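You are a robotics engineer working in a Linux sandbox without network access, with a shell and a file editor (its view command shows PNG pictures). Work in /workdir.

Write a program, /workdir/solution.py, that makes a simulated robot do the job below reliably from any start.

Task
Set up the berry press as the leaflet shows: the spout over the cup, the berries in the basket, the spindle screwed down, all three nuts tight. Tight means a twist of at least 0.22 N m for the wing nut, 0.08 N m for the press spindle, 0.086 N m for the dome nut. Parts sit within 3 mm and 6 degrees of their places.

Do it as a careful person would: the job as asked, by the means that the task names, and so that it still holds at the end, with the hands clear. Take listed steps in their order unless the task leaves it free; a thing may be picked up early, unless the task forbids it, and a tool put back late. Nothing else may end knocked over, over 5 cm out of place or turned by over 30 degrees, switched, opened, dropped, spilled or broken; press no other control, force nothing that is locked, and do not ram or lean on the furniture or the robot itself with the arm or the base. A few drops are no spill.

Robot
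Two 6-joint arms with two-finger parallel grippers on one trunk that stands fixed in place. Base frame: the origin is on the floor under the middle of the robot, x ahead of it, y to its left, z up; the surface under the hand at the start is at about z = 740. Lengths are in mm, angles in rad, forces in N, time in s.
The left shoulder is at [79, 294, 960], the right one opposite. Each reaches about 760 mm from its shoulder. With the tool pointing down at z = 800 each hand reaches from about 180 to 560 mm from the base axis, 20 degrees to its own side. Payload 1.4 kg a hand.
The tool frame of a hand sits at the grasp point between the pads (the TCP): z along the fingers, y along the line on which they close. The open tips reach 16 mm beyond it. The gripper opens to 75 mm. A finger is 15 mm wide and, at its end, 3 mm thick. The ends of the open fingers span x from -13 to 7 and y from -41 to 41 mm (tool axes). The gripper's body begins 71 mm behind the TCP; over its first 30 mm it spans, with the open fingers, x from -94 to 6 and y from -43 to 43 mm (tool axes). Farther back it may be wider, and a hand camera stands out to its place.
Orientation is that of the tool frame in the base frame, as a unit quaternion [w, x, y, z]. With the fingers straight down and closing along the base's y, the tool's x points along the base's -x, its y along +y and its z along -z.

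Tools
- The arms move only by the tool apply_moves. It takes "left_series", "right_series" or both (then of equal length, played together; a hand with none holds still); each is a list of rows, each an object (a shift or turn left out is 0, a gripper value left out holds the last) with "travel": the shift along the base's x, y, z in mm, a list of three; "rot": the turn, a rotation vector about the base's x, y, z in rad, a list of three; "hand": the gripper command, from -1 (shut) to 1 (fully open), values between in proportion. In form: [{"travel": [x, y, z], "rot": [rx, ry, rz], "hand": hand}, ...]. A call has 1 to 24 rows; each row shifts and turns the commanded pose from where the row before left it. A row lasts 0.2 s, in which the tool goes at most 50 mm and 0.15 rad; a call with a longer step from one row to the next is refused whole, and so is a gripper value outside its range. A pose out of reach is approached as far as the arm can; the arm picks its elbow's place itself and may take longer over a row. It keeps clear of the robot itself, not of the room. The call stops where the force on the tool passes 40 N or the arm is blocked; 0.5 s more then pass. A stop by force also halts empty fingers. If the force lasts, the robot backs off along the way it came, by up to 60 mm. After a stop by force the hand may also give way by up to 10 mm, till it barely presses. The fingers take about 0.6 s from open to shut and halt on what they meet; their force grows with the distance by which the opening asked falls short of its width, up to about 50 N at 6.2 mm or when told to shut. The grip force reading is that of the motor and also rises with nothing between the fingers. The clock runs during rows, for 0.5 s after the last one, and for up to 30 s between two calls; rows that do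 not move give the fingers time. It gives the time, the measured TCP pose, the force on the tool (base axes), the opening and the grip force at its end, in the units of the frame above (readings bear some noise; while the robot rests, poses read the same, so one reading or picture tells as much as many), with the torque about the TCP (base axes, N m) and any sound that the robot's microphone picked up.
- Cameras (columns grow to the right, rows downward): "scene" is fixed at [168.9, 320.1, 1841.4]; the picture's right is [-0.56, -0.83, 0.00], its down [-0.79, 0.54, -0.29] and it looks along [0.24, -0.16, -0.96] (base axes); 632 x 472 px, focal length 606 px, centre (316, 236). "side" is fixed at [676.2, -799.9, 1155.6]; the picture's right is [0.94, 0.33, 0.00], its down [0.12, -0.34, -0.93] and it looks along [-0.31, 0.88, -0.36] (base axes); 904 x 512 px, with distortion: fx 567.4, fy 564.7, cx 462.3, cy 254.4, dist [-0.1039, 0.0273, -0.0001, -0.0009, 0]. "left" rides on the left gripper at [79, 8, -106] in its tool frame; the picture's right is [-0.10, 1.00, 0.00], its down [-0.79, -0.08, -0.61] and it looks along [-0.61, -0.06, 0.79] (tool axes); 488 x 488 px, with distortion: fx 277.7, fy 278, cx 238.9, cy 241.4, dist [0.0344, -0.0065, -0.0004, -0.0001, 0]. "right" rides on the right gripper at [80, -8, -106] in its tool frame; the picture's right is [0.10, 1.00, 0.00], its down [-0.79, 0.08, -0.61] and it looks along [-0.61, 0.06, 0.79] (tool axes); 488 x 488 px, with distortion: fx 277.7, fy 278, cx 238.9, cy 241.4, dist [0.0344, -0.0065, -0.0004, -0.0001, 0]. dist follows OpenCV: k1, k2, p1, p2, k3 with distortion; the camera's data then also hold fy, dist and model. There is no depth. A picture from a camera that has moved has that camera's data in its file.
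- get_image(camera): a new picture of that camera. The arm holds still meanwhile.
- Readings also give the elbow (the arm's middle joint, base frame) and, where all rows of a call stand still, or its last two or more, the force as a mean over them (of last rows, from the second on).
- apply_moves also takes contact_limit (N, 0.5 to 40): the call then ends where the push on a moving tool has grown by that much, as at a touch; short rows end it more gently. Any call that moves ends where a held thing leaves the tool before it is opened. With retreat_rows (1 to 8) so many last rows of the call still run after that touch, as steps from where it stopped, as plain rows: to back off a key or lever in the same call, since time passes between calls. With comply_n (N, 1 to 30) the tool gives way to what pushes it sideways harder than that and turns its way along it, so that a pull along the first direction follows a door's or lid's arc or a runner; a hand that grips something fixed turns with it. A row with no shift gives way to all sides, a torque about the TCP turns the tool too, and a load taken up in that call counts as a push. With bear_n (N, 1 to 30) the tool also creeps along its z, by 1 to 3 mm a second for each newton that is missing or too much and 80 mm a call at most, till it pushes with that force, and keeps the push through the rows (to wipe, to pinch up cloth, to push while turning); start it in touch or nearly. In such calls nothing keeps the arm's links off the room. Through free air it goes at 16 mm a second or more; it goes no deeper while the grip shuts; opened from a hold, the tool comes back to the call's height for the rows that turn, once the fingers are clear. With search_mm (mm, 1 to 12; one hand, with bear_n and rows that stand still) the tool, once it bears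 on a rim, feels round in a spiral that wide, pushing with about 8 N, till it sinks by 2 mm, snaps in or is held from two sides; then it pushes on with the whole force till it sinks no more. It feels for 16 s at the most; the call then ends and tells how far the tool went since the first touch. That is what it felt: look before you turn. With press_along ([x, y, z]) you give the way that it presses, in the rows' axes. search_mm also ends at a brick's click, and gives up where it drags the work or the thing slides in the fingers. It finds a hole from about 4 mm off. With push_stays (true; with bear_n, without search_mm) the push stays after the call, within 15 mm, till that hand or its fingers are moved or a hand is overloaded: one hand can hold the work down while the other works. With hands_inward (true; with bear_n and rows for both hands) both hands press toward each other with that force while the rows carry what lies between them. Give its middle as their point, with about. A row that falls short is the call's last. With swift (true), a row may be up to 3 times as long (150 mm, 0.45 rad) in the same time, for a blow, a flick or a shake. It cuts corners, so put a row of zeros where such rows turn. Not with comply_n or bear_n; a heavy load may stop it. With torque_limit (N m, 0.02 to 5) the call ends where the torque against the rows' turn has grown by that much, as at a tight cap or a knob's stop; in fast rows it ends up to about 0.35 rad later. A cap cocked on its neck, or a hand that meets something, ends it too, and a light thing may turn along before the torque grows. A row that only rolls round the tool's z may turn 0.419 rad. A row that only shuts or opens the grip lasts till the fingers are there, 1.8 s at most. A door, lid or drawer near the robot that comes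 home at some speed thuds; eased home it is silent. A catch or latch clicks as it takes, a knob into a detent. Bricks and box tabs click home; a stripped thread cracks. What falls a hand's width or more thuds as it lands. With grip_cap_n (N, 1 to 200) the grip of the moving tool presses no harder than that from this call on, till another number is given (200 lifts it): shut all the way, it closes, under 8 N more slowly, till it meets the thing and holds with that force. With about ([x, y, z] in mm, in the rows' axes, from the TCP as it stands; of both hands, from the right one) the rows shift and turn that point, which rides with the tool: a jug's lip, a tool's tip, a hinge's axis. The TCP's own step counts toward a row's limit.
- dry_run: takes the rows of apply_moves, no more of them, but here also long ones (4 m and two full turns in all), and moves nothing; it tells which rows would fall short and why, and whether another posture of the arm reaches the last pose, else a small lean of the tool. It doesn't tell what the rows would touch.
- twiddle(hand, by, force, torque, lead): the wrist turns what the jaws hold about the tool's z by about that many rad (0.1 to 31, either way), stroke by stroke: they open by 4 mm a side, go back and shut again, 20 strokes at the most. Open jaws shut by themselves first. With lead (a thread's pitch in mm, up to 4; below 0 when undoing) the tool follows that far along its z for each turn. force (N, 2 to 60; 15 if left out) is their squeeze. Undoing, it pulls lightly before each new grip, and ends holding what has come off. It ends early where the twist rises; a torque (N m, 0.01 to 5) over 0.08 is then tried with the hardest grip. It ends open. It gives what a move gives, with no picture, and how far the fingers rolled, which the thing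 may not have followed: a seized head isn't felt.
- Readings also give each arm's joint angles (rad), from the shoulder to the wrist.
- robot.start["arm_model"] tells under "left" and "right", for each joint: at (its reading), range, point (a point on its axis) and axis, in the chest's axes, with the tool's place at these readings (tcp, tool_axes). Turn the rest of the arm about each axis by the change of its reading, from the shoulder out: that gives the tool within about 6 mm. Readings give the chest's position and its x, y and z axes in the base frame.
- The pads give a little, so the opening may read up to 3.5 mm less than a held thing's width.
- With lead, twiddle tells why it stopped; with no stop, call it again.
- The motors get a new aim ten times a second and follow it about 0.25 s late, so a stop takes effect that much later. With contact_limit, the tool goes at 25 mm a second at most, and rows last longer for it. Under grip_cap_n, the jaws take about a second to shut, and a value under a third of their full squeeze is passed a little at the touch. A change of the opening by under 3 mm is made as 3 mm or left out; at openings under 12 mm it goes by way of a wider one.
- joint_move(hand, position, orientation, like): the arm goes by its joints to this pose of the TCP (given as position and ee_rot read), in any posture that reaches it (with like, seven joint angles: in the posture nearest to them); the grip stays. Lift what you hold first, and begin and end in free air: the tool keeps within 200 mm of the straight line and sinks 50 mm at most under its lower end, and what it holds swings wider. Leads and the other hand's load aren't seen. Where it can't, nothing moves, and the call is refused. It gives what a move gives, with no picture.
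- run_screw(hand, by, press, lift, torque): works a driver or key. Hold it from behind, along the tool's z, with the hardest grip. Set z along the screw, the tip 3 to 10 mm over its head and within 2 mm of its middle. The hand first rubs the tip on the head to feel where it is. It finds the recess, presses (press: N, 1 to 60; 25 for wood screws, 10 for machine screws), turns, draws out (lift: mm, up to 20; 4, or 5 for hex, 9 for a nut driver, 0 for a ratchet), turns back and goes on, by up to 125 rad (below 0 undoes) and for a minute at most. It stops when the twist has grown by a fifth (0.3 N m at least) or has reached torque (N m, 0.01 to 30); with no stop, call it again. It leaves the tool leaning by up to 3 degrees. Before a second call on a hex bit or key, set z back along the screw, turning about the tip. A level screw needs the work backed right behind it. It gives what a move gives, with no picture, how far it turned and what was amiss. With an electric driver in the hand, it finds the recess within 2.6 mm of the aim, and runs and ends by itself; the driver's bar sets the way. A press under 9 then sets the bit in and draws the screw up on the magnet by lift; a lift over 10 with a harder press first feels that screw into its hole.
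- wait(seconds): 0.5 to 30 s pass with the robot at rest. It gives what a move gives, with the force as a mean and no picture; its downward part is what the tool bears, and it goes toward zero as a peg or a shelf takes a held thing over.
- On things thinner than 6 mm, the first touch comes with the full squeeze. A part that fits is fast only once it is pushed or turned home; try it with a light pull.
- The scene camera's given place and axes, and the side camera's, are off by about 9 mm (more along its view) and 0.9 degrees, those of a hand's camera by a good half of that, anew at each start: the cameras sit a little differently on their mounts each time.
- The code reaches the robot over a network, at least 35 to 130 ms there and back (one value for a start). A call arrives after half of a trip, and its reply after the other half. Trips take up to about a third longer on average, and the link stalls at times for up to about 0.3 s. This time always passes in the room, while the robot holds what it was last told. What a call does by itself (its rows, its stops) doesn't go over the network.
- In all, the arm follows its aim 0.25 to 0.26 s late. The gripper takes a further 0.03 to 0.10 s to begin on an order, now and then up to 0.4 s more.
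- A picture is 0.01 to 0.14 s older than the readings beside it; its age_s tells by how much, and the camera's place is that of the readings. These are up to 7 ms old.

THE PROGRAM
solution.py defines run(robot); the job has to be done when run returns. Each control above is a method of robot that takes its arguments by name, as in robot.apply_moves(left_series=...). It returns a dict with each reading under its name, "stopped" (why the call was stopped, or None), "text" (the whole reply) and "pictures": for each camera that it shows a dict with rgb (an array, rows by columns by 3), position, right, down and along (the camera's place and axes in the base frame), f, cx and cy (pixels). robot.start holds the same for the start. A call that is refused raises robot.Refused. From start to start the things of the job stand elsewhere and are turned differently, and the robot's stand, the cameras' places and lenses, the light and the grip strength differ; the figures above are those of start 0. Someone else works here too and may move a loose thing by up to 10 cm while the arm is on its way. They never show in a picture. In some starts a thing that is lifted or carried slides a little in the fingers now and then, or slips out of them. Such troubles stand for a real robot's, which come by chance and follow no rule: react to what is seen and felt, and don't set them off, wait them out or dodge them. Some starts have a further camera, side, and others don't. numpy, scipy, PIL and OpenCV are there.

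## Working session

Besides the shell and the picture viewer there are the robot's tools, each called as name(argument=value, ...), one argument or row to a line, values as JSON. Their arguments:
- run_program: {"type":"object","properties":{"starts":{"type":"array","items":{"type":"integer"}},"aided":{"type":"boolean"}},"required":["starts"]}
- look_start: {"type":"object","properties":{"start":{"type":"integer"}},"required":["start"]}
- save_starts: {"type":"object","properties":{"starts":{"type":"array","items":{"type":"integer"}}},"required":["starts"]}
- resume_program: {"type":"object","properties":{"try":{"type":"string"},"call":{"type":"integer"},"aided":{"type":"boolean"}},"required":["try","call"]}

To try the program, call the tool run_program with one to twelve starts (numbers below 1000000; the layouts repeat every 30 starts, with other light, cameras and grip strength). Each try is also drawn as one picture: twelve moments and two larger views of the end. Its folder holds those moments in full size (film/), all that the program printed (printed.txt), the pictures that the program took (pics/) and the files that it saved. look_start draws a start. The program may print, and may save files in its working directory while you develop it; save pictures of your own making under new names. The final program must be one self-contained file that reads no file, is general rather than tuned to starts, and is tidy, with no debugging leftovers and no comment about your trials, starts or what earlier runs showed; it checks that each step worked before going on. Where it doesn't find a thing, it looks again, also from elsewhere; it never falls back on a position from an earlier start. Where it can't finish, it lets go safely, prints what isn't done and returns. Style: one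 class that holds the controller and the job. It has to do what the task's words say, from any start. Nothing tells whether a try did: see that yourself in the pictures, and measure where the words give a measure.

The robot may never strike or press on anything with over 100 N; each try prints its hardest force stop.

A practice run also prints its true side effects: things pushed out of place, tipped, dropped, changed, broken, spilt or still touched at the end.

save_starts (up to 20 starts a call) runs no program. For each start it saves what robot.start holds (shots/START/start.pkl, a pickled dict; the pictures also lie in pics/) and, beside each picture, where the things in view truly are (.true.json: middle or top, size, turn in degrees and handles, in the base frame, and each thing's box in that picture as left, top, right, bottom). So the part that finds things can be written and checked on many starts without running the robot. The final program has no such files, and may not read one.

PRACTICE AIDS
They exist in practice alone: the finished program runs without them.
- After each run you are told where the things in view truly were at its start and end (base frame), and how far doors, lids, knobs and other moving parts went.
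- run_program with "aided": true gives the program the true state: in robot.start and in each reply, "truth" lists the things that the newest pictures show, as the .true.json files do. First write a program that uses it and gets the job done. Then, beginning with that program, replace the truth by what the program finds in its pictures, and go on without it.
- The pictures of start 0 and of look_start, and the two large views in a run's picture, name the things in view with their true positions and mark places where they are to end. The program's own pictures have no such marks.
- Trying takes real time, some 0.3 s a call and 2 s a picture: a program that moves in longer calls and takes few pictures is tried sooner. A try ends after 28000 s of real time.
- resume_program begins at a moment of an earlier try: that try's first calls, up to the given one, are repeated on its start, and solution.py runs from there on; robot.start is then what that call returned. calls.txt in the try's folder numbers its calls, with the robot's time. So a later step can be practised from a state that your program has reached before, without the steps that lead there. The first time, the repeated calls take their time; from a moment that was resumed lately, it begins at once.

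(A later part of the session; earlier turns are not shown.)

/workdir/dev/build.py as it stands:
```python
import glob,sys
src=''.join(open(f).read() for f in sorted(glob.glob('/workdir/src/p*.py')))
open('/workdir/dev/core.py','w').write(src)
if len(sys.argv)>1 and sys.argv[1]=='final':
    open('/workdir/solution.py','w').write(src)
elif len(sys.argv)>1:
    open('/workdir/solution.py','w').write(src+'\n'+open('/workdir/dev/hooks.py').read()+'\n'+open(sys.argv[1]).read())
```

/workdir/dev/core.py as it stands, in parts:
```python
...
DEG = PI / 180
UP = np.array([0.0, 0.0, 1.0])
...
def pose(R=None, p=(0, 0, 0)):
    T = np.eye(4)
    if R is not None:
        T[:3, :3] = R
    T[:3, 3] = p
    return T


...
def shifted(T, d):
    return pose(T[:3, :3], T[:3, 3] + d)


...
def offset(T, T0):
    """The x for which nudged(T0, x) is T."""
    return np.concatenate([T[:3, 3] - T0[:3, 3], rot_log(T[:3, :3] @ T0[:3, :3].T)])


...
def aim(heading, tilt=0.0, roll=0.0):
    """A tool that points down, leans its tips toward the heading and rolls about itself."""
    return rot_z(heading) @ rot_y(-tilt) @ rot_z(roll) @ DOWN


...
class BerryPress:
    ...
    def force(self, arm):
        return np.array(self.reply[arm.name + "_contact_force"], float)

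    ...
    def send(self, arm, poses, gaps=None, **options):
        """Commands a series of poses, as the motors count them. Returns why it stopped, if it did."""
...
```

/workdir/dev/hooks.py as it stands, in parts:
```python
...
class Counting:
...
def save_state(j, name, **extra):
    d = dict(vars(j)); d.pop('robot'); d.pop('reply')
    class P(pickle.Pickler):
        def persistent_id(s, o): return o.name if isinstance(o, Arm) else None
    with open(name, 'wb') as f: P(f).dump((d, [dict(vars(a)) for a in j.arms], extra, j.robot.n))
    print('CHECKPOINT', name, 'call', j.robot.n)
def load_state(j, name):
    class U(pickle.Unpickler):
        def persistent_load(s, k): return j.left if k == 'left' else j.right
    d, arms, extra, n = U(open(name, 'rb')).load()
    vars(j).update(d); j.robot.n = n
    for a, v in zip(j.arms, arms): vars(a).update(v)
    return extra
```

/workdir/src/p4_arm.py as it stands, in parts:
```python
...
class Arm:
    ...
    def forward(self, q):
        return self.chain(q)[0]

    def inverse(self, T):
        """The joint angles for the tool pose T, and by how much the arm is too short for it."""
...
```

resume_program(
  try="010_start4",
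  call=31,
  aided=true,
)

```text
start 4: the program ran to its end; ended at 65 s after 40 calls; force stops 0; side effects: none; picture: runs/011_start4/film.png
truly, at the start (base frame, mm): berry press frame middle [505.0, 56.0, 830.0], turned -102.0 degrees; enamel juice cup middle [302.0, 175.0, 757.0], turned 83.0 degrees; spouted juice pan middle [490.0, 283.0, 750.0], turned -2.0 degrees; grooved drain disc middle [534.0, 488.0, 745.0], turned 160.0 degrees; perforated press basket middle [376.0, 268.0, 774.0], turned -31.0 degrees; muslin berry parcel middle [423.0, 437.0, 761.0], turned -68.0 degrees; pressing plate middle [324.0, 39.0, 756.0], turned 138.0 degrees; press yoke middle [701.0, -91.0, 750.0], turned 63.0 degrees; cross handle middle [424.0, -381.0, 745.0], turned 86.0 degrees; wing nut middle [321.0, -105.0, 750.0], turned 95.0 degrees; wing nut middle [331.0, -58.0, 750.0], turned 0.0 degrees; press spindle middle [486.0, -234.0, 751.0], turned -112.0 degrees; dome nut middle [374.0, -145.0, 750.0], turned 107.0 degrees; spindle holder middle [495.0, -110.0, 753.0], turned -90.0 degrees
truly, at the end (base frame, mm): berry press frame middle [433.0, 51.0, 830.0], turned -59.0 degrees; enamel juice cup middle [302.0, 175.0, 757.0], turned 83.0 degrees; spouted juice pan middle [490.0, 283.0, 750.0], turned -2.0 degrees; grooved drain disc middle [534.0, 488.0, 745.0], turned 160.0 degrees; perforated press basket middle [376.0, 268.0, 774.0], turned -31.0 degrees; muslin berry parcel middle [423.0, 437.0, 761.0], turned -68.0 degrees; pressing plate middle [308.0, 32.0, 756.0], turned 131.0 degrees; press yoke middle [701.0, -91.0, 750.0], turned 63.0 degrees; cross handle middle [424.0, -381.0, 745.0], turned 86.0 degrees; wing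 nut middle [321.0, -105.0, 750.0], turned 95.0 degrees; wing nut middle [331.0, -58.0, 750.0], turned 0.0 degrees; press spindle middle [486.0, -234.0, 751.0], turned -112.0 degrees; dome nut middle [374.0, -145.0, 750.0], turned 107.0 degrees; spindle holder middle [495.0, -110.0, 753.0], turned -90.0 degrees; leaflet middle [757.0, 295.0, 873.0], turned -91.0 degrees
```

```bash
cd /workdir; ls runs; tail -22 $(ls -d runs/* | tail -1)/out.txt
```

```text
003_start0
004_start5
005_start0
006_start3
007_start3
008_start25
009_start4
010_start4
011_start4
lift F [-0.2  1.4 -6.3] [-0.07, 0.0, -0.03] dev [ 1.26 -1.08  2.06 -0.41 -0.31 -0.01] lead [   0.  -62.  -41. -106.   -2.   -0.] [505.0, 56.0, 830.0] -102.0 0 None
[ 0.  0. 10.] F [  8.6  -2.6 -11.6] [-0.05, 0.19, 0.0] dev [14.12 -2.29  2.52 -0.99 -2.42  0.1 ] lead [  6. -84. -19. -65.  -1.   3.] [505.0, 56.0, 830.0] -102.0 0 None
[-4.2  0.7 10. ] F [ 5.  -0.7 -8.5] [-0.14, -0.06, 0.08] dev [10.01 -0.59  1.69 -0.79 -1.94  0.39] lead [ 10. -68. -17.  23. -18.   2.] [503.0, 57.0, 830.0] -100.0 0 None
[-7.2  0.9 10. ] F [13.6 -3.2 -9.5] [-0.09, -0.06, 0.17] dev [ 5.53  2.75  1.78 -0.26 -0.78  0.98] lead [ 17. -55.  -4.  57. -40.   0.] [499.0, 59.0, 830.0] -97.0 0 None
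[-8.9  0.  10. ] F [12.   0.9 -7.2] [-0.17, 0.09, 0.0] dev [ 3.28  6.42  1.62  0.01 -0.06  1.76] lead [ 29. -48.   2.  68. -69.  -1.] [492.0, 61.0, 830.0] -94.0 0 None
[-9.9 -1.9 10. ] F [10.8  3.8 -5.6] [-0.26, 0.1, 0.0] dev [2.9  8.1  1.77 0.01 0.18 2.12] lead [  45.  -44.    4.   68. -106.    5.] [486.0, 63.0, 830.0] -90.0 0 None
[-10.8  -4.3  10. ] F [12.3  6.8 -5.2] [-0.12, 0.02, 0.0] dev [-0.13  8.65  2.32  0.3   0.83  1.56] lead [  61.  -37.    6.   49. -143.   25.] [477.0, 63.0, 830.0] -85.0 0 None
[-10.7  -6.9  10. ] F [10.2  9.8 -4. ] [-0.2, 0.07, 0.05] dev [0.22 7.66 2.07 0.26 1.02 1.29] lead [  74.  -40.    9.   22. -179.   38.] [469.0, 62.0, 830.0] -80.0 0 None
[-10.8  -9.2  10. ] F [ 9.7 11.6 -2.3] [-0.21, 0.12, -0.01] dev [-0.5   4.66  2.54 -0.21  1.15  1.11] lead [  81.  -38.    7.    2. -209.   42.] [461.0, 60.0, 830.0] -75.0 0 None
[-10.6 -10.6  10. ] F [ 7.2 11.9 -3.7] [-0.1, -0.15, 0.03] dev [-1.53  0.34  2.77 -0.46  0.99  0.55] lead [  77.  -36.    2.   -9. -226.   47.] [452.0, 56.0, 830.0] -70.0 0 None
[-10.2 -10.7  10. ] F [ 8.2  9.3 -3.1] [0.19, 0.07, 0.17] dev [-1.23 -3.85  2.82 -0.57  1.02 -0.59] lead [  69.  -40.    7.  -25. -214.   56.] [444.0, 54.0, 830.0] -65.0 0 None
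[-9.8 -9.6 10. ] F [10.4  6.7 -4.9] [0.2, -0.01, -0.05] dev [ 2.6  -6.73  2.95 -1.24  0.21 -0.88] lead [  61.  -46.    8.   -2. -187.   51.] [438.0, 52.0, 830.0] -62.0 0 None
[-10.6  -7.5  10. ] F [11.   6.  -4.7] [0.07, 0.02, -0.02] dev [ 0.3  -8.19  2.78 -1.29  0.45 -0.78] lead [  46.  -40.   12.   26. -164.   36.] [434.0, 50.0, 830.0] -59.0 0 None
[-10.7  -5.1  10. ] F [10.8  1.8 -6.6] [0.21, 0.02, 0.2] dev [ 0.29 -7.47  2.41 -1.19  0.33 -0.73] lead [  36.  -38.   13.   53. -129.   27.] [434.0, 50.0, 830.0] -59.0 0 None
[-10.8  -2.8  10. ] F [11.5 -0.9 -6.5] [0.3, 0.09, 0.16] dev [ 0.27 -6.75  2.45 -1.11  0.18 -0.69] lead [ 27. -34.  15.  77. -97.  20.] [434.0, 50.0, 830.0] -59.0 0 None
[-10.8  -0.8  10. ] F [10.6 -2.7 -7.2] [0.25, -0.03, 0.17] dev [ 0.17 -6.05  2.17 -0.9   0.15 -0.61] lead [ 18. -33.  18.  96. -71.  12.] [433.0, 50.0, 830.0] -59.0 0 None
[-10.9   1.   10. ] F [13.2 -5.6 -2.2] [0.33, 0.17, 0.18] dev [ 0.28 -5.22  2.16 -0.85  0.14 -0.71] lead [ 12. -31.  20. 113. -41.   8.] [433.0, 50.0, 830.0] -59.0 0 None
rest F [ 0.7 -0.9  0.5] [0.14, 0.05, 0.07] dev [ 0.2   0.52 -0.1   0.01  0.    0.  ] lead [ 2. -0. -0.  0.  1.  1.] [433.0, 51.0, 830.0] -59.0 0 None
off F [ 2.1 -0.7 -0.3] [0.0, -0.05, -0.02] dev [-41.98  19.39  52.5   -0.16  -0.56  -0.12] lead [  7. -15.  13.   9.   7.  11.] [433.0, 51.0, 830.0] -59.0 0 None
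```

```bash
cd /workdir
cat > dev/t_sysid.py <<'E'
def run(robot):
    robot = Counting(robot); j = BerryPress(robot); arm = j.left
    T = pose(aim(0, 12 * DEG), (440, 330, 880)); q0 = arm.inverse(T)
    def cmd(*qs, **kw):
        j.send(arm, [arm.forward(q) for q in qs], **kw)
    def rep(tag): print('%-8s' % tag, 'cmd', ((arm.inverse(arm.command) - q0) * 1000).round(), 'q', ((arm.q - q0) * 1000).round(1), 'lead', ((arm.inverse(arm.command) - arm.q) * 1000).round(1), 'p', offset(arm.forward(arm.q), T)[:3].round(1), j.force(arm))
    cmd(q0); rep('big'); cmd(q0); rep('again'); cmd(q0); rep('again')
    for k in [*range(1, 8), *range(6, -8, -1), *range(-6, 1)]:
        cmd(q0 + 0.004 * k); rep('step')
    for s in (1, -1, 1, -1):
        cmd(q0 + s * 0.06); rep('away'); cmd(q0); rep('fast'); cmd(q0); rep('again')
        cmd(q0 + s * 0.06); cmd(*[q0 + s * a for a in (0.03, 0.015, 0.007, 0.003, 0)]); rep('eased'); cmd(q0); rep('again')
        cmd(q0 + s * 0.06); cmd(*[q0 + s * a for a in (0, -0.025, 0.02, -0.017, 0.014, -0.011, 0.008, -0.005, 0.003, 0)]); rep('dither')
E
python3 dev/build.py dev/t_sysid.py
```

```text
(no output)
```

run_program(
  starts=[3,34],
  aided=true,
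)

```text
start 3: the program ran to its end; ended at 63 s after 63 calls; force stops 0; side effects: none; picture: runs/012_start3/film.png
truly, at the start (base frame, mm): berry press frame middle [349.0, 38.0, 830.0], turned -3.0 degrees; enamel juice cup middle [533.0, 85.0, 757.0], turned -149.0 degrees; spouted juice pan middle [486.0, 301.0, 750.0], turned -91.0 degrees; grooved drain disc middle [346.0, 197.0, 745.0], turned 151.0 degrees; perforated press basket middle [282.0, 436.0, 774.0], turned -135.0 degrees; muslin berry parcel middle [468.0, 419.0, 761.0], turned -73.0 degrees; pressing plate middle [450.0, -276.0, 756.0], turned 24.0 degrees; press yoke middle [547.0, -153.0, 750.0], turned 107.0 degrees; cross handle middle [637.0, 37.0, 745.0], turned 99.0 degrees; wing nut middle [590.0, -360.0, 750.0], turned 31.0 degrees; wing nut middle [252.0, -229.0, 750.0], turned -120.0 degrees; press spindle middle [680.0, -113.0, 751.0], turned 18.0 degrees; dome nut middle [378.0, -286.0, 750.0], turned 36.0 degrees; spindle holder middle [445.0, -110.0, 753.0], turned -90.0 degrees; leaflet middle [723.0, 338.0, 873.0], turned -89.0 degrees
truly, at the end (base frame, mm): berry press frame middle [349.0, 38.0, 830.0], turned -3.0 degrees; enamel juice cup middle [533.0, 85.0, 757.0], turned -149.0 degrees; spouted juice pan middle [486.0, 301.0, 750.0], turned -91.0 degrees; grooved drain disc middle [346.0, 197.0, 745.0], turned 151.0 degrees; perforated press basket middle [282.0, 436.0, 774.0], turned -135.0 degrees; muslin berry parcel middle [468.0, 419.0, 761.0], turned -73.0 degrees; pressing plate middle [450.0, -276.0, 756.0], turned 24.0 degrees; press yoke middle [547.0, -153.0, 750.0], turned 107.0 degrees; cross handle middle [637.0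, 37.0, 745.0], turned 99.0 degrees; wing nut middle [590.0, -360.0, 750.0], turned 31.0 degrees; wing nut middle [252.0, -229.0, 750.0], turned -120.0 degrees; press spindle middle [680.0, -113.0, 751.0], turned 18.0 degrees; dome nut middle [378.0, -286.0, 750.0], turned 36.0 degrees; leaflet middle [723.0, 338.0, 873.0], turned -89.0 degrees; spindle holder middle [445.0, -110.0, 753.0], turned -90.0 degrees

start 34: the program ran to its end; ended at 64 s after 63 calls; force stops 0; side effects: none; picture: runs/012_start34/film.png
truly, at the start (base frame, mm): berry press frame middle [505.0, 56.0, 830.0], turned -102.0 degrees; enamel juice cup middle [302.0, 175.0, 757.0], turned 83.0 degrees; spouted juice pan middle [490.0, 283.0, 750.0], turned -2.0 degrees; grooved drain disc middle [534.0, 488.0, 745.0], turned 160.0 degrees; perforated press basket middle [376.0, 268.0, 774.0], turned -31.0 degrees; muslin berry parcel middle [423.0, 437.0, 761.0], turned -68.0 degrees; pressing plate middle [324.0, 39.0, 756.0], turned 138.0 degrees; press yoke middle [701.0, -91.0, 750.0], turned 63.0 degrees; cross handle middle [424.0, -381.0, 745.0], turned 86.0 degrees; wing nut middle [321.0, -105.0, 750.0], turned 95.0 degrees; wing nut middle [331.0, -58.0, 750.0], turned 0.0 degrees; press spindle middle [486.0, -234.0, 751.0], turned -112.0 degrees; dome nut middle [374.0, -145.0, 750.0], turned 107.0 degrees; spindle holder middle [495.0, -110.0, 753.0], turned -90.0 degrees
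truly, at the end (base frame, mm): berry press frame middle [505.0, 56.0, 830.0], turned -102.0 degrees; enamel juice cup middle [302.0, 175.0, 757.0], turned 83.0 degrees; spouted juice pan middle [490.0, 283.0, 750.0], turned -2.0 degrees; grooved drain disc middle [534.0, 488.0, 745.0], turned 160.0 degrees; perforated press basket middle [376.0, 268.0, 774.0], turned -31.0 degrees; muslin berry parcel middle [423.0, 437.0, 761.0], turned -68.0 degrees; pressing plate middle [324.0, 39.0, 756.0], turned 138.0 degrees; press yoke middle [701.0, -91.0, 750.0], turned 63.0 degrees; cross handle middle [424.0, -381.0, 745.0], turned 86.0 degrees; wing nut middle [321.0, -105.0, 750.0], turned 95.0 degrees; wing nut middle [331.0, -58.0, 750.0], turned 0.0 degrees; press spindle middle [486.0, -234.0, 751.0], turned -112.0 degrees; dome nut middle [374.0, -145.0, 750.0], turned 107.0 degrees; leaflet middle [757.0, 295.0, 873.0], turned -91.0 degrees; spindle holder middle [495.0, -110.0, 753.0], turned -90.0 degrees
```

```bash
cd /workdir; ls -l --time-style=full-iso runs/01[23]*/{out.txt,solution.py}; cat runs/012*/out.txt; tail -24 runs/013*/out.txt
```

```text
-rw-r--r-- 1 agent agent  8315 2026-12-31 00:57:10.506729591 +0000 runs/012_start3/out.txt
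-rw-r--r-- 1 agent agent 36853 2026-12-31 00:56:29.749396371 +0000 runs/012_start3/solution.py
-rw-r--r-- 1 agent agent  8276 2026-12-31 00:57:10.868528550 +0000 runs/012_start34/out.txt
-rw-r--r-- 1 agent agent 36853 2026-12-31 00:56:29.905742871 +0000 runs/012_start34/solution.py
big      cmd [ 0. -0.  0.  0.  0.  0.] q [ -4.7 -16.7   6.1  15.5   3.   -9. ] lead [  4.7  16.7  -6.1 -15.5  -3.    9. ] p [-4.6  2.3  4.4] [ 0.5 -0.1  0.5]
again    cmd [ 0. -0.  0.  0.  0.  0.] q [ -3.4 -17.5   7.4  10.9   4.7  -9.9] lead [  3.4  17.5  -7.4 -10.9  -4.7   9.9] p [-3.8  2.2  4.4] [-1.9 -0.6  0. ]
again    cmd [ 0. -0.  0.  0.  0.  0.] q [ -3.3 -17.2   6.9  11.1   4.7  -9.9] lead [  3.3  17.2  -6.9 -11.1  -4.7   9.9] p [-3.7  2.2  4.4] [-1.8  0.2  0.1]
step     cmd [4. 4. 4. 4. 4. 4.] q [ -3.5 -12.2   9.   10.    3.8  -4. ] lead [ 7.5 16.2 -5.  -6.   0.2  8. ] p [-4.5  1.8  2.1] [-2.   0.   0.2]
step     cmd [8. 8. 8. 8. 8. 8.] q [ 4.3 -5.3  7.9 10.1  5.6  1.6] lead [ 3.7 13.3  0.1 -2.1  2.4  6.4] p [-4.5 -1.1 -0.1] [-1.6  0.9  1.3]
step     cmd [12. 12. 12. 12. 12. 12.] q [ 6.7  0.8  9.2 14.9  4.7  2. ] lead [ 5.3 11.2  2.8 -2.9  7.3 10. ] p [-6.5 -2.3 -2.6] [-0.7  1.2  1.1]
step     cmd [16. 16. 16. 16. 16. 16.] q [10.3  2.6 10.8 15.4  8.   9.4] lead [ 5.7 13.4  5.2  0.6  8.   6.6] p [-7.2 -3.5 -3.6] [-0.7  0.1  0.2]
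step     cmd [20. 20. 20. 20. 20. 20.] q [15.5  1.6 24.4 14.3 13.5 12.1] lead [ 4.5 18.4 -4.4  5.7  6.5  7.9] p [-11.2  -4.9  -6.5] [-0.9  0.4  0.2]
step     cmd [24. 24. 24. 24. 24. 24.] q [19.9 10.4 20.8 19.1 17.1 20.1] lead [ 4.1 13.6  3.2  4.9  6.9  3.9] p [-11.9  -6.3  -8.7] [-2.2  1.6  0.4]
step     cmd [28. 28. 28. 28. 28. 28.] q [27.  16.4 22.8 20.9 24.4 22.7] lead [ 1.  11.6  5.2  7.1  3.6  5.3] p [-13.4  -7.9 -11.2] [-1.2  0.3  0.7]
step     cmd [24. 24. 24. 24. 24. 24.] q [25.4 16.3 24.5 19.3 22.3 23.2] lead [-1.4  7.7 -0.5  4.7  1.7  0.8] p [-13.6  -7.7 -11.6] [1.9 0.7 1.2]
step     cmd [20. 20. 20. 20. 20. 20.] q [22.7 17.3 22.3 22.5 22.2 22.5] lead [-2.7  2.7 -2.3 -2.5 -2.2 -2.5] p [-13.8  -6.7 -11.4] [-1.8  0.  -0.8]
step     cmd [16. 16. 16. 16. 16. 16.] q [20.  15.7 20.3 20.2 19.5 20.1] lead [-4.   0.3 -4.3 -4.2 -3.5 -4.1] p [-12.5  -6.  -10.4] [ 0.4 -1.4 -1.4]
step     cmd [12. 12. 12. 12. 12. 12.] q [16.6 15.5 20.1 18.6 19.1 20.7] lead [-4.6 -3.5 -8.1 -6.6 -7.1 -8.7] p [-12.1  -4.8 -10.3] [-1.4 -0.9 -0.3]
step     cmd [8. 8. 8. 8. 8. 8.] q [12.2 16.8 13.3 18.4 13.6 10.7] lead [ -4.2  -8.8  -5.3 -10.4  -5.6  -2.7] p [-10.   -3.5  -9.2] [-0.4 -0.2 -1.5]
step     cmd [4. 4. 4. 4. 4. 4.] q [11.4 14.6 12.4 13.3 15.1 11.8] lead [ -7.4 -10.6  -8.4  -9.3 -11.1  -7.8] p [-8.3 -2.9 -8.2] [ 0.5  0.4 -1.7]
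step     cmd [ 0. -0.  0.  0.  0.  0.] q [ 3.7 12.8  8.6  7.4  6.8  2.8] lead [ -3.7 -12.8  -8.6  -7.4  -6.8  -2.8] p [-5.6 -0.8 -6.7] [-1.9 -0.3 -1.3]
step     cmd [-4. -4. -4. -4. -4. -4.] q [1.7 9.4 3.3 3.9 7.8 2.9] lead [ -5.7 -13.4  -7.3  -7.9 -11.8  -6.9] p [-2.8  0.3 -4.2] [-0.3 -1.4 -1.5]
step     cmd [-8. -8. -8. -8. -8. -8.] q [-7.2  4.3 -0.2 -2.9 -1.2 -5.1] lead [ -0.8 -12.3  -7.8  -5.1  -6.8  -2.9] p [ 0.2  2.8 -1.5] [-0.2 -1.1 -1.1]
step     cmd [-12. -12. -12. -12. -12. -12.] q [-7.3  1.8 -2.9 -4.   0.3 -5.3] lead [ -4.7 -13.8  -9.1  -8.  -12.3  -6.7] p [1.5 3.2 0.1] [-1.1  0.1 -0.6]
step     cmd [-16. -16. -16. -16. -16. -16.] q [-11.8  -5.6  -4.4 -14.6  -6.8 -12.8] lead [ -4.2 -10.4 -11.6  -1.4  -9.2  -3.2] p [5.1 4.4 3.3] [-1.1  0.9 -1.5]
step     cmd [-20. -20. -20. -20. -20. -20.] q [-18.2  -7.5  -7.6 -14.9 -14.3 -14.2] lead [ -1.8 -12.5 -12.4  -5.1  -5.7  -5.8] p [6.2 5.8 4.8] [-0.3 -0.6 -1.6]
step     cmd [-24. -24. -24. -24. -24. -24.] q [-19.4  -7.4 -16.8 -14.1 -13.9 -19.3] lead [ -4.6 -16.6  -7.2  -9.9 -10.1  -4.7] p [8.8 6.8 7.1] [-0.9  0.4 -1.7]
step     cmd [-28. -28. -28. -28. -28. -28.] q [-21.3 -14.5 -16.1 -21.7 -15.4 -18.9] lead [ -6.7 -13.5 -11.9  -6.3 -12.6  -9.1] p [10.9  7.5  9.7] [ 0.7  0.1 -0.9]
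step     cmd [-24. -24. -24. -24. -24. -24.] q [-21.5 -13.7 -20.6 -19.8 -15.7 -18.9] lead [ -2.5 -10.3  -3.4  -4.2  -8.3  -5.1] p [11.8  7.6 10.6] [-1.6 -1.  -1.1]
step     cmd [-20. -20. -20. -20. -20. -20.] q [-19.7 -16.1 -17.  -23.1 -15.7 -19.2] lead [-0.3 -3.9 -3.   3.1 -4.3 -0.8] p [11.7  6.9 10.6] [3.6 0.1 0.1]
step     cmd [-16. -16. -16. -16. -16. -16.] q [-18.2 -13.8 -16.2 -17.9 -16.7 -19.7] lead [ 2.2 -2.2  0.2  1.9  0.7  3.7] p [10.1  6.   9.4] [-3.6 -0.9 -0.1]
step     cmd [-12. -12. -12. -12. -12. -12.] q [-14.7 -14.1 -15.6 -14.5 -13.8 -18.7] lead [2.7 2.1 3.6 2.5 1.8 6.7] p [9.2 5.  9.3] [1.8 0.4 1.3]
step     cmd [-8. -8. -8. -8. -8. -8.] q [-10.9 -15.   -6.1 -15.3 -11.6 -11.2] lead [ 2.9  7.  -1.9  7.3  3.6  3.2] p [6.6 3.3 7.2] [-3.1 -0.3  0.1]
step     cmd [-4. -4. -4. -4. -4. -4.] q [ -6.3 -13.2  -7.8  -9.6  -6.5 -11.3] lead [2.3 9.2 3.8 5.6 2.5 7.3] p [5.7 2.3 6.9] [-1.5  0.8 -0.7]
step     cmd [ 0. -0.  0.  0.  0.  0.] q [ -5.  -14.4  -5.5  -8.8  -7.1  -1.9] lead [ 5.  14.4  5.5  8.8  7.1  1.9] p [4.9 1.2 6.7] [0.3 0.6 1.5]
away     cmd [60. 60. 60. 60. 60. 60.] q [53.7 50.8 51.2 50.  48.7 51.1] lead [ 6.3  9.2  8.8 10.  11.3  8.9] p [-33.1 -15.4 -28.3] [0.5 0.5 1.8]
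fast     cmd [ 0. -0.  0.  0.  0.  0.] q [ 9.2 17.3 11.7  9.5 12.5  7.9] lead [ -9.2 -17.3 -11.7  -9.5 -12.5  -7.9] p [-7.4 -2.3 -9. ] [ 0.5 -0.1 -2.3]
again    cmd [ 0. -0.  0.  0.  0.  0.] q [ 9.2 16.  12.7  7.7 12.3  7.9] lead [ -9.2 -16.  -12.7  -7.7 -12.3  -7.9] p [-7.2 -2.3 -8.8] [-0.4 -0.2 -0.9]
eased    cmd [ 0. -0.  0.  0.  0.  0.] q [ 2.3 16.4  5.4 11.1  5.6  9.6] lead [ -2.3 -16.4  -5.4 -11.1  -5.6  -9.6] p [-5.8 -0.8 -7.2] [-0.2 -0.8 -0.4]
again    cmd [ 0. -0.  0.  0.  0.  0.] q [ 2.2 14.6  8.   8.3  5.5  9.5] lead [ -2.2 -14.6  -8.   -8.3  -5.5  -9.5] p [-5.8 -0.8 -7.2] [-0.1 -0.2 -0.6]
dither   cmd [ 0. -0.  0.  0.  0.  0.] q [ 1.4  2.8 -0.8  1.   2.5  1.2] lead [-1.4 -2.8  0.8 -1.  -2.5 -1.2] p [-0.2 -0.2 -0.8] [ 0.3  0.  -0.2]
away     cmd [-60. -60. -60. -60. -60. -60.] q [-53.5 -50.8 -44.9 -52.1 -49.1 -51.6] lead [ -6.5  -9.2 -15.1  -7.9 -10.9  -8.4] p [28.2 18.3 32.6] [-2.2 -1.1 -3.1]
fast     cmd [ 0. -0.  0.  0.  0.  0.] q [ -5.2 -12.4 -15.4  -0.7  -9.4  -3.9] lead [ 5.2 12.4 15.4  0.7  9.4  3.9] p [5.9 1.1 8.4] [0.9 0.4 0.6]
again    cmd [ 0. -0.  0.  0.  0.  0.] q [ -5.6 -12.3 -15.5  -0.5 -11.4  -4. ] lead [ 5.6 12.3 15.5  0.5 11.4  4. ] p [5.9 0.9 8.4] [-0.2 -0.2  1.2]
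eased    cmd [ 0. -0.  0.  0.  0.  0.] q [ -4.1 -11.8  -8.2  -4.8  -4.8  -3.4] lead [ 4.1 11.8  8.2  4.8  4.8  3.4] p [4.6 1.3 6.4] [-0.1 -0.1  1. ]
again    cmd [ 0. -0.  0.  0.  0.  0.] q [ -3.2 -11.9  -8.1  -4.9  -4.9  -4.5] lead [ 3.2 11.9  8.1  4.9  4.9  4.5] p [4.6 1.  6.4] [-0.5  0.6  1.2]
dither   cmd [ 0. -0.  0.  0.  0.  0.] q [-1.2 -2.   4.9  0.2 -0.  -1.2] lead [ 1.2  2.  -4.9 -0.2  0.   1.2] p [-1.5  0.4 -0.5] [-0.9  0.2 -0.2]
away     cmd [60. 60. 60. 60. 60. 60.] q [60.5 47.9 51.  55.2 55.1 55.7] lead [-0.5 12.1  9.   4.8  4.9  4.3] p [-33.9 -16.9 -27.1] [0.2 0.4 2.4]
fast     cmd [ 0. -0.  0.  0.  0.  0.] q [ 7.8 13.8  7.6 11.1 12.   8.5] lead [ -7.8 -13.8  -7.6 -11.1 -12.   -8.5] p [-6.2 -1.8 -6.8] [ 0.3 -0.9 -0.8]
again    cmd [ 0. -0.  0.  0.  0.  0.] q [ 6.7 14.3  6.9 11.3 12.   9.4] lead [ -6.7 -14.3  -6.9 -11.3 -12.   -9.4] p [-6.1 -1.4 -6.8] [-0.5 -0.1 -1. ]
eased    cmd [ 0. -0.  0.  0.  0.  0.] q [ 4.5 11.5 10.2  4.8 11.   5.3] lead [ -4.5 -11.5 -10.2  -4.8 -11.   -5.3] p [-5.4 -0.5 -6.6] [ 2.7 -1.1  0. ]
again    cmd [ 0. -0.  0.  0.  0.  0.] q [ 3.7 11.6 10.1  4.9 10.9  4.5] lead [ -3.7 -11.6 -10.1  -4.9 -10.9  -4.5] p [-5.4 -0.2 -6.6] [ 1.3 -1.1 -0.7]
dither   cmd [ 0. -0.  0.  0.  0.  0.] q [-2.5 -4.2 13.4  0.  -1.6 -0.4] lead [  2.5   4.2 -13.4  -0.    1.6   0.4] p [-4.   0.4 -1.8] [-0.8  0.2  0.4]
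away     cmd [-60. -60. -60. -60. -60. -60.] q [-54.4 -44.  -44.7 -55.2 -48.9 -52.7] lead [ -5.6 -16.  -15.3  -4.8 -11.1  -7.3] p [28.5 18.8 30. ] [2.8 0.1 0.1]
fast     cmd [ 0. -0.  0.  0.  0.  0.] q [ -4.2 -19.9  11.3 -22.   -7.3  -3.1] lead [  4.2  19.9 -11.3  22.    7.3   3.1] p [3.3 0.8 4.6] [0.4 0.2 1.4]
again    cmd [ 0. -0.  0.  0.  0.  0.] q [ -2.8 -18.2   8.8 -19.   -9.   -3.5] lead [ 2.8 18.2 -8.8 19.   9.   3.5] p [3.3 0.  4.6] [-0.6  1.3  1.6]
eased    cmd [ 0. -0.  0.  0.  0.  0.] q [ -3.3 -12.3  -2.3 -14.2  -5.2  -4.5] lead [ 3.3 12.3  2.3 14.2  5.2  4.5] p [5.1 1.  5.2] [-0.1  1.2  0.7]
again    cmd [ 0. -0.  0.  0.  0.  0.] q [ -3.1 -12.7  -1.7 -14.4  -5.1  -4.2] lead [ 3.1 12.7  1.7 14.4  5.1  4.2] p [5.  0.9 5.2] [-0.3 -0.6  1.8]
dither   cmd [ 0. -0.  0.  0.  0.  0.] q [ 0.3  1.8  4.7 -1.4  0.2 -1.8] lead [-0.3 -1.8 -4.7  1.4 -0.2  1.8] p [-1.3 -0.1 -1.8] [-0.6 -0.4 -0.1]
big      cmd [ 0. -0.  0.  0.  0.  0.] q [ 4.6 -8.5  8.1 12.7 12.2  7.3] lead [ -4.6   8.5  -8.1 -12.7 -12.2  -7.3] p [-5.  -0.4  1. ] [-4.7  0.3 -0.7]
again    cmd [ 0. -0.  0.  0.  0.  0.] q [ 2.5 -8.9  8.7 10.6  9.5  3.5] lead [ -2.5   8.9  -8.7 -10.6  -9.5  -3.5] p [-4.7  0.1  1. ] [-2.2  0.2 -0.8]
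again    cmd [ 0. -0.  0.  0.  0.  0.] q [ 2.6 -8.6  8.2 10.8  9.5  3.5] lead [ -2.6   8.6  -8.2 -10.8  -9.5  -3.5] p [-4.6  0.1  1. ] [-2.2 -1.  -0.2]
step     cmd [4. 4. 4. 4. 4. 4.] q [ 5.1 -8.9  9.6  7.6 11.6  3.9] lead [-1.1 12.9 -5.6 -3.6 -7.6  0.1] p [-4.2 -0.5  0.8] [-1.6 -0.4  0.4]
step     cmd [8. 8. 8. 8. 8. 8.] q [ 5.7 -0.9  9.3  7.9 10.3  4.6] lead [ 2.3  8.9 -1.3  0.1 -2.3  3.4] p [-4.8 -1.  -2. ] [-1.5  0.5 -0.2]
step     cmd [12. 12. 12. 12. 12. 12.] q [ 7.4  1.9  9.   9.7 10.7  4.2] lead [ 4.6 10.1  3.   2.3  1.3  7.8] p [-5.3 -1.6 -2.9] [ 0.6 -0.8 -0.1]
step     cmd [16. 16. 16. 16. 16. 16.] q [12.5  4.4 10.2 11.9 11.9  7.1] lead [ 3.5 11.6  5.8  4.1  4.1  8.9] p [-6.3 -3.5 -4.1] [1.6 0.5 1.2]
step     cmd [20. 20. 20. 20. 20. 20.] q [17.2  8.1 14.  16.  17.8 15.4] lead [ 2.8 11.9  6.   4.   2.2  4.6] p [-8.8 -4.8 -6.3] [-2.3  0.3  0.8]
step     cmd [24. 24. 24. 24. 24. 24.] q [20.  12.9 17.1 20.3 16.8 16.3] lead [ 4.  11.1  6.9  3.7  7.2  7.7] p [-11.2  -6.2  -8.7] [-0.8  0.4  0.8]
step     cmd [28. 28. 28. 28. 28. 28.] q [22.9 20.3 20.5 27.6 18.4 21.1] lead [5.1 7.7 7.5 0.4 9.6 6.9] p [-14.7  -7.4 -12. ] [-3.2 -0.7  0.5]
step     cmd [24. 24. 24. 24. 24. 24.] q [23.  20.3 20.6 27.5 20.4 21. ] lead [ 1.   3.7  3.4 -3.5  3.6  3. ] p [-14.7  -7.1 -12. ] [-1.3  0.2 -0.4]
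step     cmd [20. 20. 20. 20. 20. 20.] q [19.5 19.3 21.4 23.6 18.  21.7] lead [ 0.5  0.7 -1.4 -3.6  2.  -1.7] p [-14.   -6.2 -11.9] [-1.1 -0.4 -0.3]
step     cmd [16. 16. 16. 16. 16. 16.] q [17.4 19.4 20.8 22.1 17.6 19.7] lead [-1.4 -3.4 -4.8 -6.1 -1.6 -3.7] p [-13.5  -5.4 -11.8] [-0.7  0.4 -1. ]
step     cmd [12. 12. 12. 12. 12. 12.] q [14.6 19.5 21.  18.  15.1 19. ] lead [-2.6 -7.5 -9.  -6.  -3.1 -7. ] p [-12.6  -4.7 -11.9] [ 0.6 -0.6 -1.1]
step     cmd [8. 8. 8. 8. 8. 8.] q [11.1 20.9 14.8 16.9 11.7  9.7] lead [ -3.1 -12.9  -6.8  -8.9  -3.7  -1.7] p [-10.5  -3.4 -11. ] [-0.3 -0.2 -1.6]
step     cmd [4. 4. 4. 4. 4. 4.] q [ 9.2 18.1 10.9 11.4 12.9 11.8] lead [ -5.2 -14.1  -6.9  -7.4  -8.9  -7.8] p [-7.7 -2.4 -9.1] [-1.1 -0.1 -1.1]
step     cmd [ 0. -0.  0.  0.  0.  0.] q [ 5.6 13.7  7.7  9.2  9.3  4.5] lead [ -5.6 -13.7  -7.7  -9.2  -9.3  -4.5] p [-5.8 -1.2 -6.8] [ 2.3 -0.2 -1.5]
step     cmd [-4. -4. -4. -4. -4. -4.] q [ 0.  11.5  1.4  6.1  1.8  3.7] lead [ -4.  -15.5  -5.4 -10.1  -5.8  -7.7] p [-2.9 -0.1 -4.5] [ 1.4 -0.3 -1. ]
step     cmd [-8. -8. -8. -8. -8. -8.] q [-4.2  6.2  0.2 -1.1 -2.7 -6. ] lead [ -3.8 -14.2  -8.2  -6.9  -5.3  -2. ] p [-0.4  1.4 -2.3] [ 0.9  0.3 -1.2]
step     cmd [-12. -12. -12. -12. -12. -12.] q [-10.1   4.5  -9.4   0.2  -4.3  -7.6] lead [ -1.9 -16.5  -2.6 -12.2  -7.7  -4.4] p [2.3 3.7 0.7] [ 1.1  0.6 -0.8]
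step     cmd [-16. -16. -16. -16. -16. -16.] q [-13.7   0.3 -15.3  -5.3 -10.4 -10.4] lead [ -2.3 -16.3  -0.7 -10.7  -5.6  -5.6] p [5.8 4.5 3.8] [ 3.  -0.6  0.6]
step     cmd [-20. -20. -20. -20. -20. -20.] q [-16.   -1.7 -17.6  -7.  -11.5 -12.4] lead [ -4.  -18.3  -2.4 -13.   -8.5  -7.6] p [7.  5.4 5.1] [-3.1 -0.6 -2.2]
step     cmd [-24. -24. -24. -24. -24. -24.] q [-18.   -7.4 -18.2 -14.4 -15.9 -19.7] lead [ -6.  -16.6  -5.8  -9.6  -8.1  -4.3] p [9.4 6.  7.5] [-2.  -0.1 -2.2]
step     cmd [-28. -28. -28. -28. -28. -28.] q [-23.2 -16.9 -21.1 -23.7 -20.8 -19.9] lead [ -4.8 -11.1  -6.9  -4.3  -7.2  -8.1] p [13.1  7.6 12. ] [ 1.3 -0.3 -0.4]
step     cmd [-24. -24. -24. -24. -24. -24.] q [-22.4 -16.2 -21.7 -23.8 -20.6 -19.1] lead [-1.6 -7.8 -2.3 -0.2 -3.4 -4.9] p [13.3  7.3 11.9] [-1.  -0.2 -1.5]
step     cmd [-20. -20. -20. -20. -20. -20.] q [-21.2 -18.  -19.6 -24.2 -20.3 -18. ] lead [ 1.2 -2.  -0.4  4.2  0.3 -2. ] p [12.9  6.8 12. ] [1.2 0.  0.6]
step     cmd [-16. -16. -16. -16. -16. -16.] q [-18.3 -16.9 -20.8 -22.1 -19.6 -17.2] lead [2.3 0.9 4.8 6.1 3.6 1.2] p [12.8  5.7 11.9] [2.  0.2 0.9]
step     cmd [-12. -12. -12. -12. -12. -12.] q [-15.3 -18.  -10.4 -19.5 -16.2 -18.8] lead [ 3.3  6.  -1.6  7.5  4.2  6.8] p [9.1 4.8 9.5] [2.2 1.1 0.6]
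step     cmd [-8. -8. -8. -8. -8. -8.] q [-12.7 -15.4 -11.8 -15.  -14.3 -10.6] lead [4.7 7.4 3.8 7.  6.3 2.6] p [8.3 3.7 8.8] [-2.   0.3 -0.1]
step     cmd [-4. -4. -4. -4. -4. -4.] q [ -8.2 -17.9  -4.4 -14.3  -9.2 -10.8] lead [ 4.2 13.9  0.4 10.3  5.2  6.8] p [6.1 2.6 7.8] [1.1 1.4 0.2]
step     cmd [ 0. -0.  0.  0.  0.  0.] q [ -5.7 -12.1  -7.   -3.5  -7.7 -10.7] lead [ 5.7 12.1  7.   3.5  7.7 10.7] p [3.9 1.7 6.2] [-0.2  0.9  0.9]
away     cmd [60. 60. 60. 60. 60. 60.] q [58.1 53.  43.9 63.1 57.2 57.4] lead [ 1.9  7.  16.1 -3.1  2.8  2.6] p [-34.  -15.8 -27.1] [ 0.2 -0.2  0.5]
fast     cmd [ 0. -0.  0.  0.  0.  0.] q [ 7.2 19.1  4.2 11.2 10.2 10.1] lead [ -7.2 -19.1  -4.2 -11.2 -10.2 -10.1] p [-5.6 -1.9 -7.9] [ 2.6  0.6 -1.7]
again    cmd [ 0. -0.  0.  0.  0.  0.] q [ 7.5 17.4  1.4  7.7 11.7 10.2] lead [ -7.5 -17.4  -1.4  -7.7 -11.7 -10.2] p [-3.7 -1.6 -6.6] [ 1.3 -0.5 -1.2]
eased    cmd [ 0. -0.  0.  0.  0.  0.] q [ 4.7 10.  13.2  1.6  6.9  5.9] lead [ -4.7 -10.  -13.2  -1.6  -6.9  -5.9] p [-5.4 -1.3 -6.8] [ 0.9 -0.1 -1.1]
again    cmd [ 0. -0.  0.  0.  0.  0.] q [ 4.7 10.4 12.7  1.8  6.9  5.9] lead [ -4.7 -10.4 -12.7  -1.8  -6.9  -5.9] p [-5.3 -1.3 -6.8] [ 0.1 -1.2 -0.7]
dither   cmd [ 0. -0.  0.  0.  0.  0.] q [-0.5 -2.3  1.7  1.7  0.2  1.5] lead [ 0.5  2.3 -1.7 -1.7 -0.2 -1.5] p [-0.8  0.1  0.4] [-0.8  0.2 -0.5]
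away     cmd [-60. -60. -60. -60. -60. -60.] q [-57.9 -46.2 -51.5 -51.8 -54.5 -53. ] lead [ -2.1 -13.8  -8.5  -8.2  -5.5  -7. ] p [29.7 19.5 32.7] [-1.9 -1.6 -1.8]
fast     cmd [ 0. -0.  0.  0.  0.  0.] q [ -7.3  -7.5 -20.1   1.2  -9.7  -6. ] lead [ 7.3  7.5 20.1 -1.2  9.7  6. ] p [6.5 2.  7.8] [0.9 1.4 2.2]
again    cmd [ 0. -0.  0.  0.  0.  0.] q [ -7.1  -8.9 -12.7   1.3 -11.3  -7.6] lead [ 7.1  8.9 12.7 -1.3 11.3  7.6] p [4.3 1.5 6.4] [-0.3  0.   1.5]
eased    cmd [ 0. -0.  0.  0.  0.  0.] q [ -5.  -12.9  -4.5  -9.3  -7.4  -5.9] lead [ 5.  12.9  4.5  9.3  7.4  5.9] p [4.6 1.3 5.9] [-0.5 -0.4  0.7]
again    cmd [ 0. -0.  0.  0.  0.  0.] q [ -5.6 -13.   -3.9  -9.6  -9.5  -6.3] lead [ 5.6 13.   3.9  9.6  9.5  6.3] p [4.5 1.2 5.8] [-0.4  0.7  1.6]
dither   cmd [ 0. -0.  0.  0.  0.  0.] q [-0.4  0.2  2.1  0.9 -0.1 -2.5] lead [ 0.4 -0.2 -2.1 -0.9  0.1  2.5] p [-0.9  0.2 -0.6] [-2.6 -0.4  0.5]
away     cmd [60. 60. 60. 60. 60. 60.] q [55.  46.7 59.2 48.  54.9 54.3] lead [ 5.  13.3  0.8 12.   5.1  5.7] p [-34.9 -15.  -28.6] [-3.1  1.1  0.1]
fast     cmd [ 0. -0.  0.  0.  0.  0.] q [ 1.9 14.5 12.8  5.6  5.5  9.1] lead [ -1.9 -14.5 -12.8  -5.6  -5.5  -9.1] p [-6.7 -0.7 -8.3] [-1.5 -0.7 -1.1]
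again    cmd [ 0. -0.  0.  0.  0.  0.] q [ 1.4 14.7 11.7  6.5  5.4  8.7] lead [ -1.4 -14.7 -11.7  -6.5  -5.4  -8.7] p [-6.6 -0.5 -8.1] [ 0.6 -0.2 -2.6]
eased    cmd [ 0. -0.  0.  0.  0.  0.] q [ 5.5 12.8 12.   3.7 11.3  6.2] lead [ -5.5 -12.8 -12.   -3.7 -11.3  -6.2] p [-5.8 -0.9 -7.5] [-1.3  0.1 -1.7]
again    cmd [ 0. -0.  0.  0.  0.  0.] q [ 5.5 13.1 11.5  3.9 11.3  6.3] lead [ -5.5 -13.1 -11.5  -3.9 -11.3  -6.3] p [-5.7 -0.9 -7.5] [-0.3 -0.9 -1.9]
dither   cmd [ 0. -0.  0.  0.  0.  0.] q [ 0.6 -0.2 -2.6  3.8  2.2  0.4] lead [-0.6  0.2  2.6 -3.8 -2.2 -0.4] p [-0.1  0.1  0.7] [-0.9 -0.1  0.1]
away     cmd [-60. -60. -60. -60. -60. -60.] q [-54.8 -47.1 -51.8 -46.7 -51.3 -52.6] lead [ -5.2 -12.9  -8.2 -13.3  -8.7  -7.4] p [28.7 18.6 32.9] [ 2.7  0.1 -0.4]
fast     cmd [ 0. -0.  0.  0.  0.  0.] q [ -4.9 -12.7  -6.8  -7.1  -7.4  -5.8] lead [ 4.9 12.7  6.8  7.1  7.4  5.8] p [4.8 1.3 6.4] [0.2 0.7 1.8]
again    cmd [ 0. -0.  0.  0.  0.  0.] q [ -4.4 -13.   -5.9  -7.7  -7.3  -5.4] lead [ 4.4 13.   5.9  7.7  7.3  5.4] p [4.7 1.1 6.3] [1.3 0.2 1.1]
eased    cmd [ 0. -0.  0.  0.  0.  0.] q [ -3.1 -13.7   0.7  -9.8  -4.4  -2.4] lead [ 3.1 13.7 -0.7  9.8  4.4  2.4] p [3.2 0.8 4.9] [-1.1  0.6  0.6]
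again    cmd [ 0. -0.  0.  0.  0.  0.] q [ -2.7 -13.8   0.8  -9.8  -4.6  -4. ] lead [ 2.7 13.8 -0.8  9.8  4.6  4. ] p [3.2 0.7 4.9] [ 0.9 -0.4  0.6]
dither   cmd [ 0. -0.  0.  0.  0.  0.] q [ 1.2  1.3  4.2 -0.5  2.4 -1.1] lead [-1.2 -1.3 -4.2  0.5 -2.4  1.1] p [-1.3 -0.1 -1.5] [2.1 1.3 0. ]
tail: cannot open 'runs/013*/out.txt' for reading: No such file or directory
```

```bash
cd /workdir
cat > dev/t_sysid.py <<'E'
def run(robot):
    robot = Counting(robot); j = BerryPress(robot); arm = j.left; rng = np.random.default_rng()
    T0 = pose(aim(0, 12 * DEG), (450, 330, 900))
    KIN = np.array([4.5, 12, 7, 6.5, 7, 6]) / 1000; STA = np.array([7, 17, 14, 11, 12, 10]) / 1000
    def cmd(qs, **kw): j.send(arm, [arm.forward(q) for q in qs], **kw)
    cmd([arm.inverse(T0)]); res = {}
    def lead(q, n, k=1.0):
        way = np.sign(q - arm.q) * (np.abs(q - arm.q) > 0.0012)
        return [arm.q + (q - arm.q) * (i + 1) / n + way * KIN * k for i in range(n)]
    def dith(q, amps, A=STA):
        way = np.where(q > arm.q, 1, -1)
        return [q + way * A * a for a in amps]
    def both(q, amps):
        way = np.where(q > arm.q, 1, -1)
        return [arm.q + (q - arm.q) * min(1, (i + 1) / 3) + way * STA * a for i, a in enumerate(amps)]
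    V = {'lead1': lambda q: lead(q, 1), 'lead3': lambda q: lead(q, 3),
         'd8': lambda q: dith(q, [1.9, -1.7, 1.5, -1.35, 1.2, -1.05, .9, -.7, 0]),
         'd4': lambda q: dith(q, [1.7, -1.5, 1.3, -1.1, 0]),
         'd4s': lambda q: dith(q, [1.2, -1.2, 1.1, -1.0, 0]),
         'd2': lambda q: dith(q, [1.2, -1.2, 0]),
         'b6': lambda q: both(q, [1.3, -1.3, 1.3, -1.3, 1.15, -1, 0]),
         'd6k': lambda q: dith(q, [2.4, -2.2, 2, -1.8, 1.6, -1.4, 0], KIN)}
    for it in range(10):
        for k, f in V.items():
            for mode in ('side', 'down'):
                a = rng.uniform(0, 7)
                d = rng.uniform(1, 4) * np.array([np.cos(a), np.sin(a), 0]) if mode == 'side' else -8 * UP
                if mode == 'side': cmd(lead(arm.inverse(shifted(T0, rng.normal(0, 3, 3))), 2))
                T = shifted(arm.forward(arm.q), d); cmd(f(arm.inverse(T)))
                res.setdefault((k, mode), []).append(offset(arm.forward(arm.q), T))
    pickle.dump(res, open('res.pkl', 'wb'))
E
python3 dev/build.py dev/t_sysid.py
```

```text
(no output)
```

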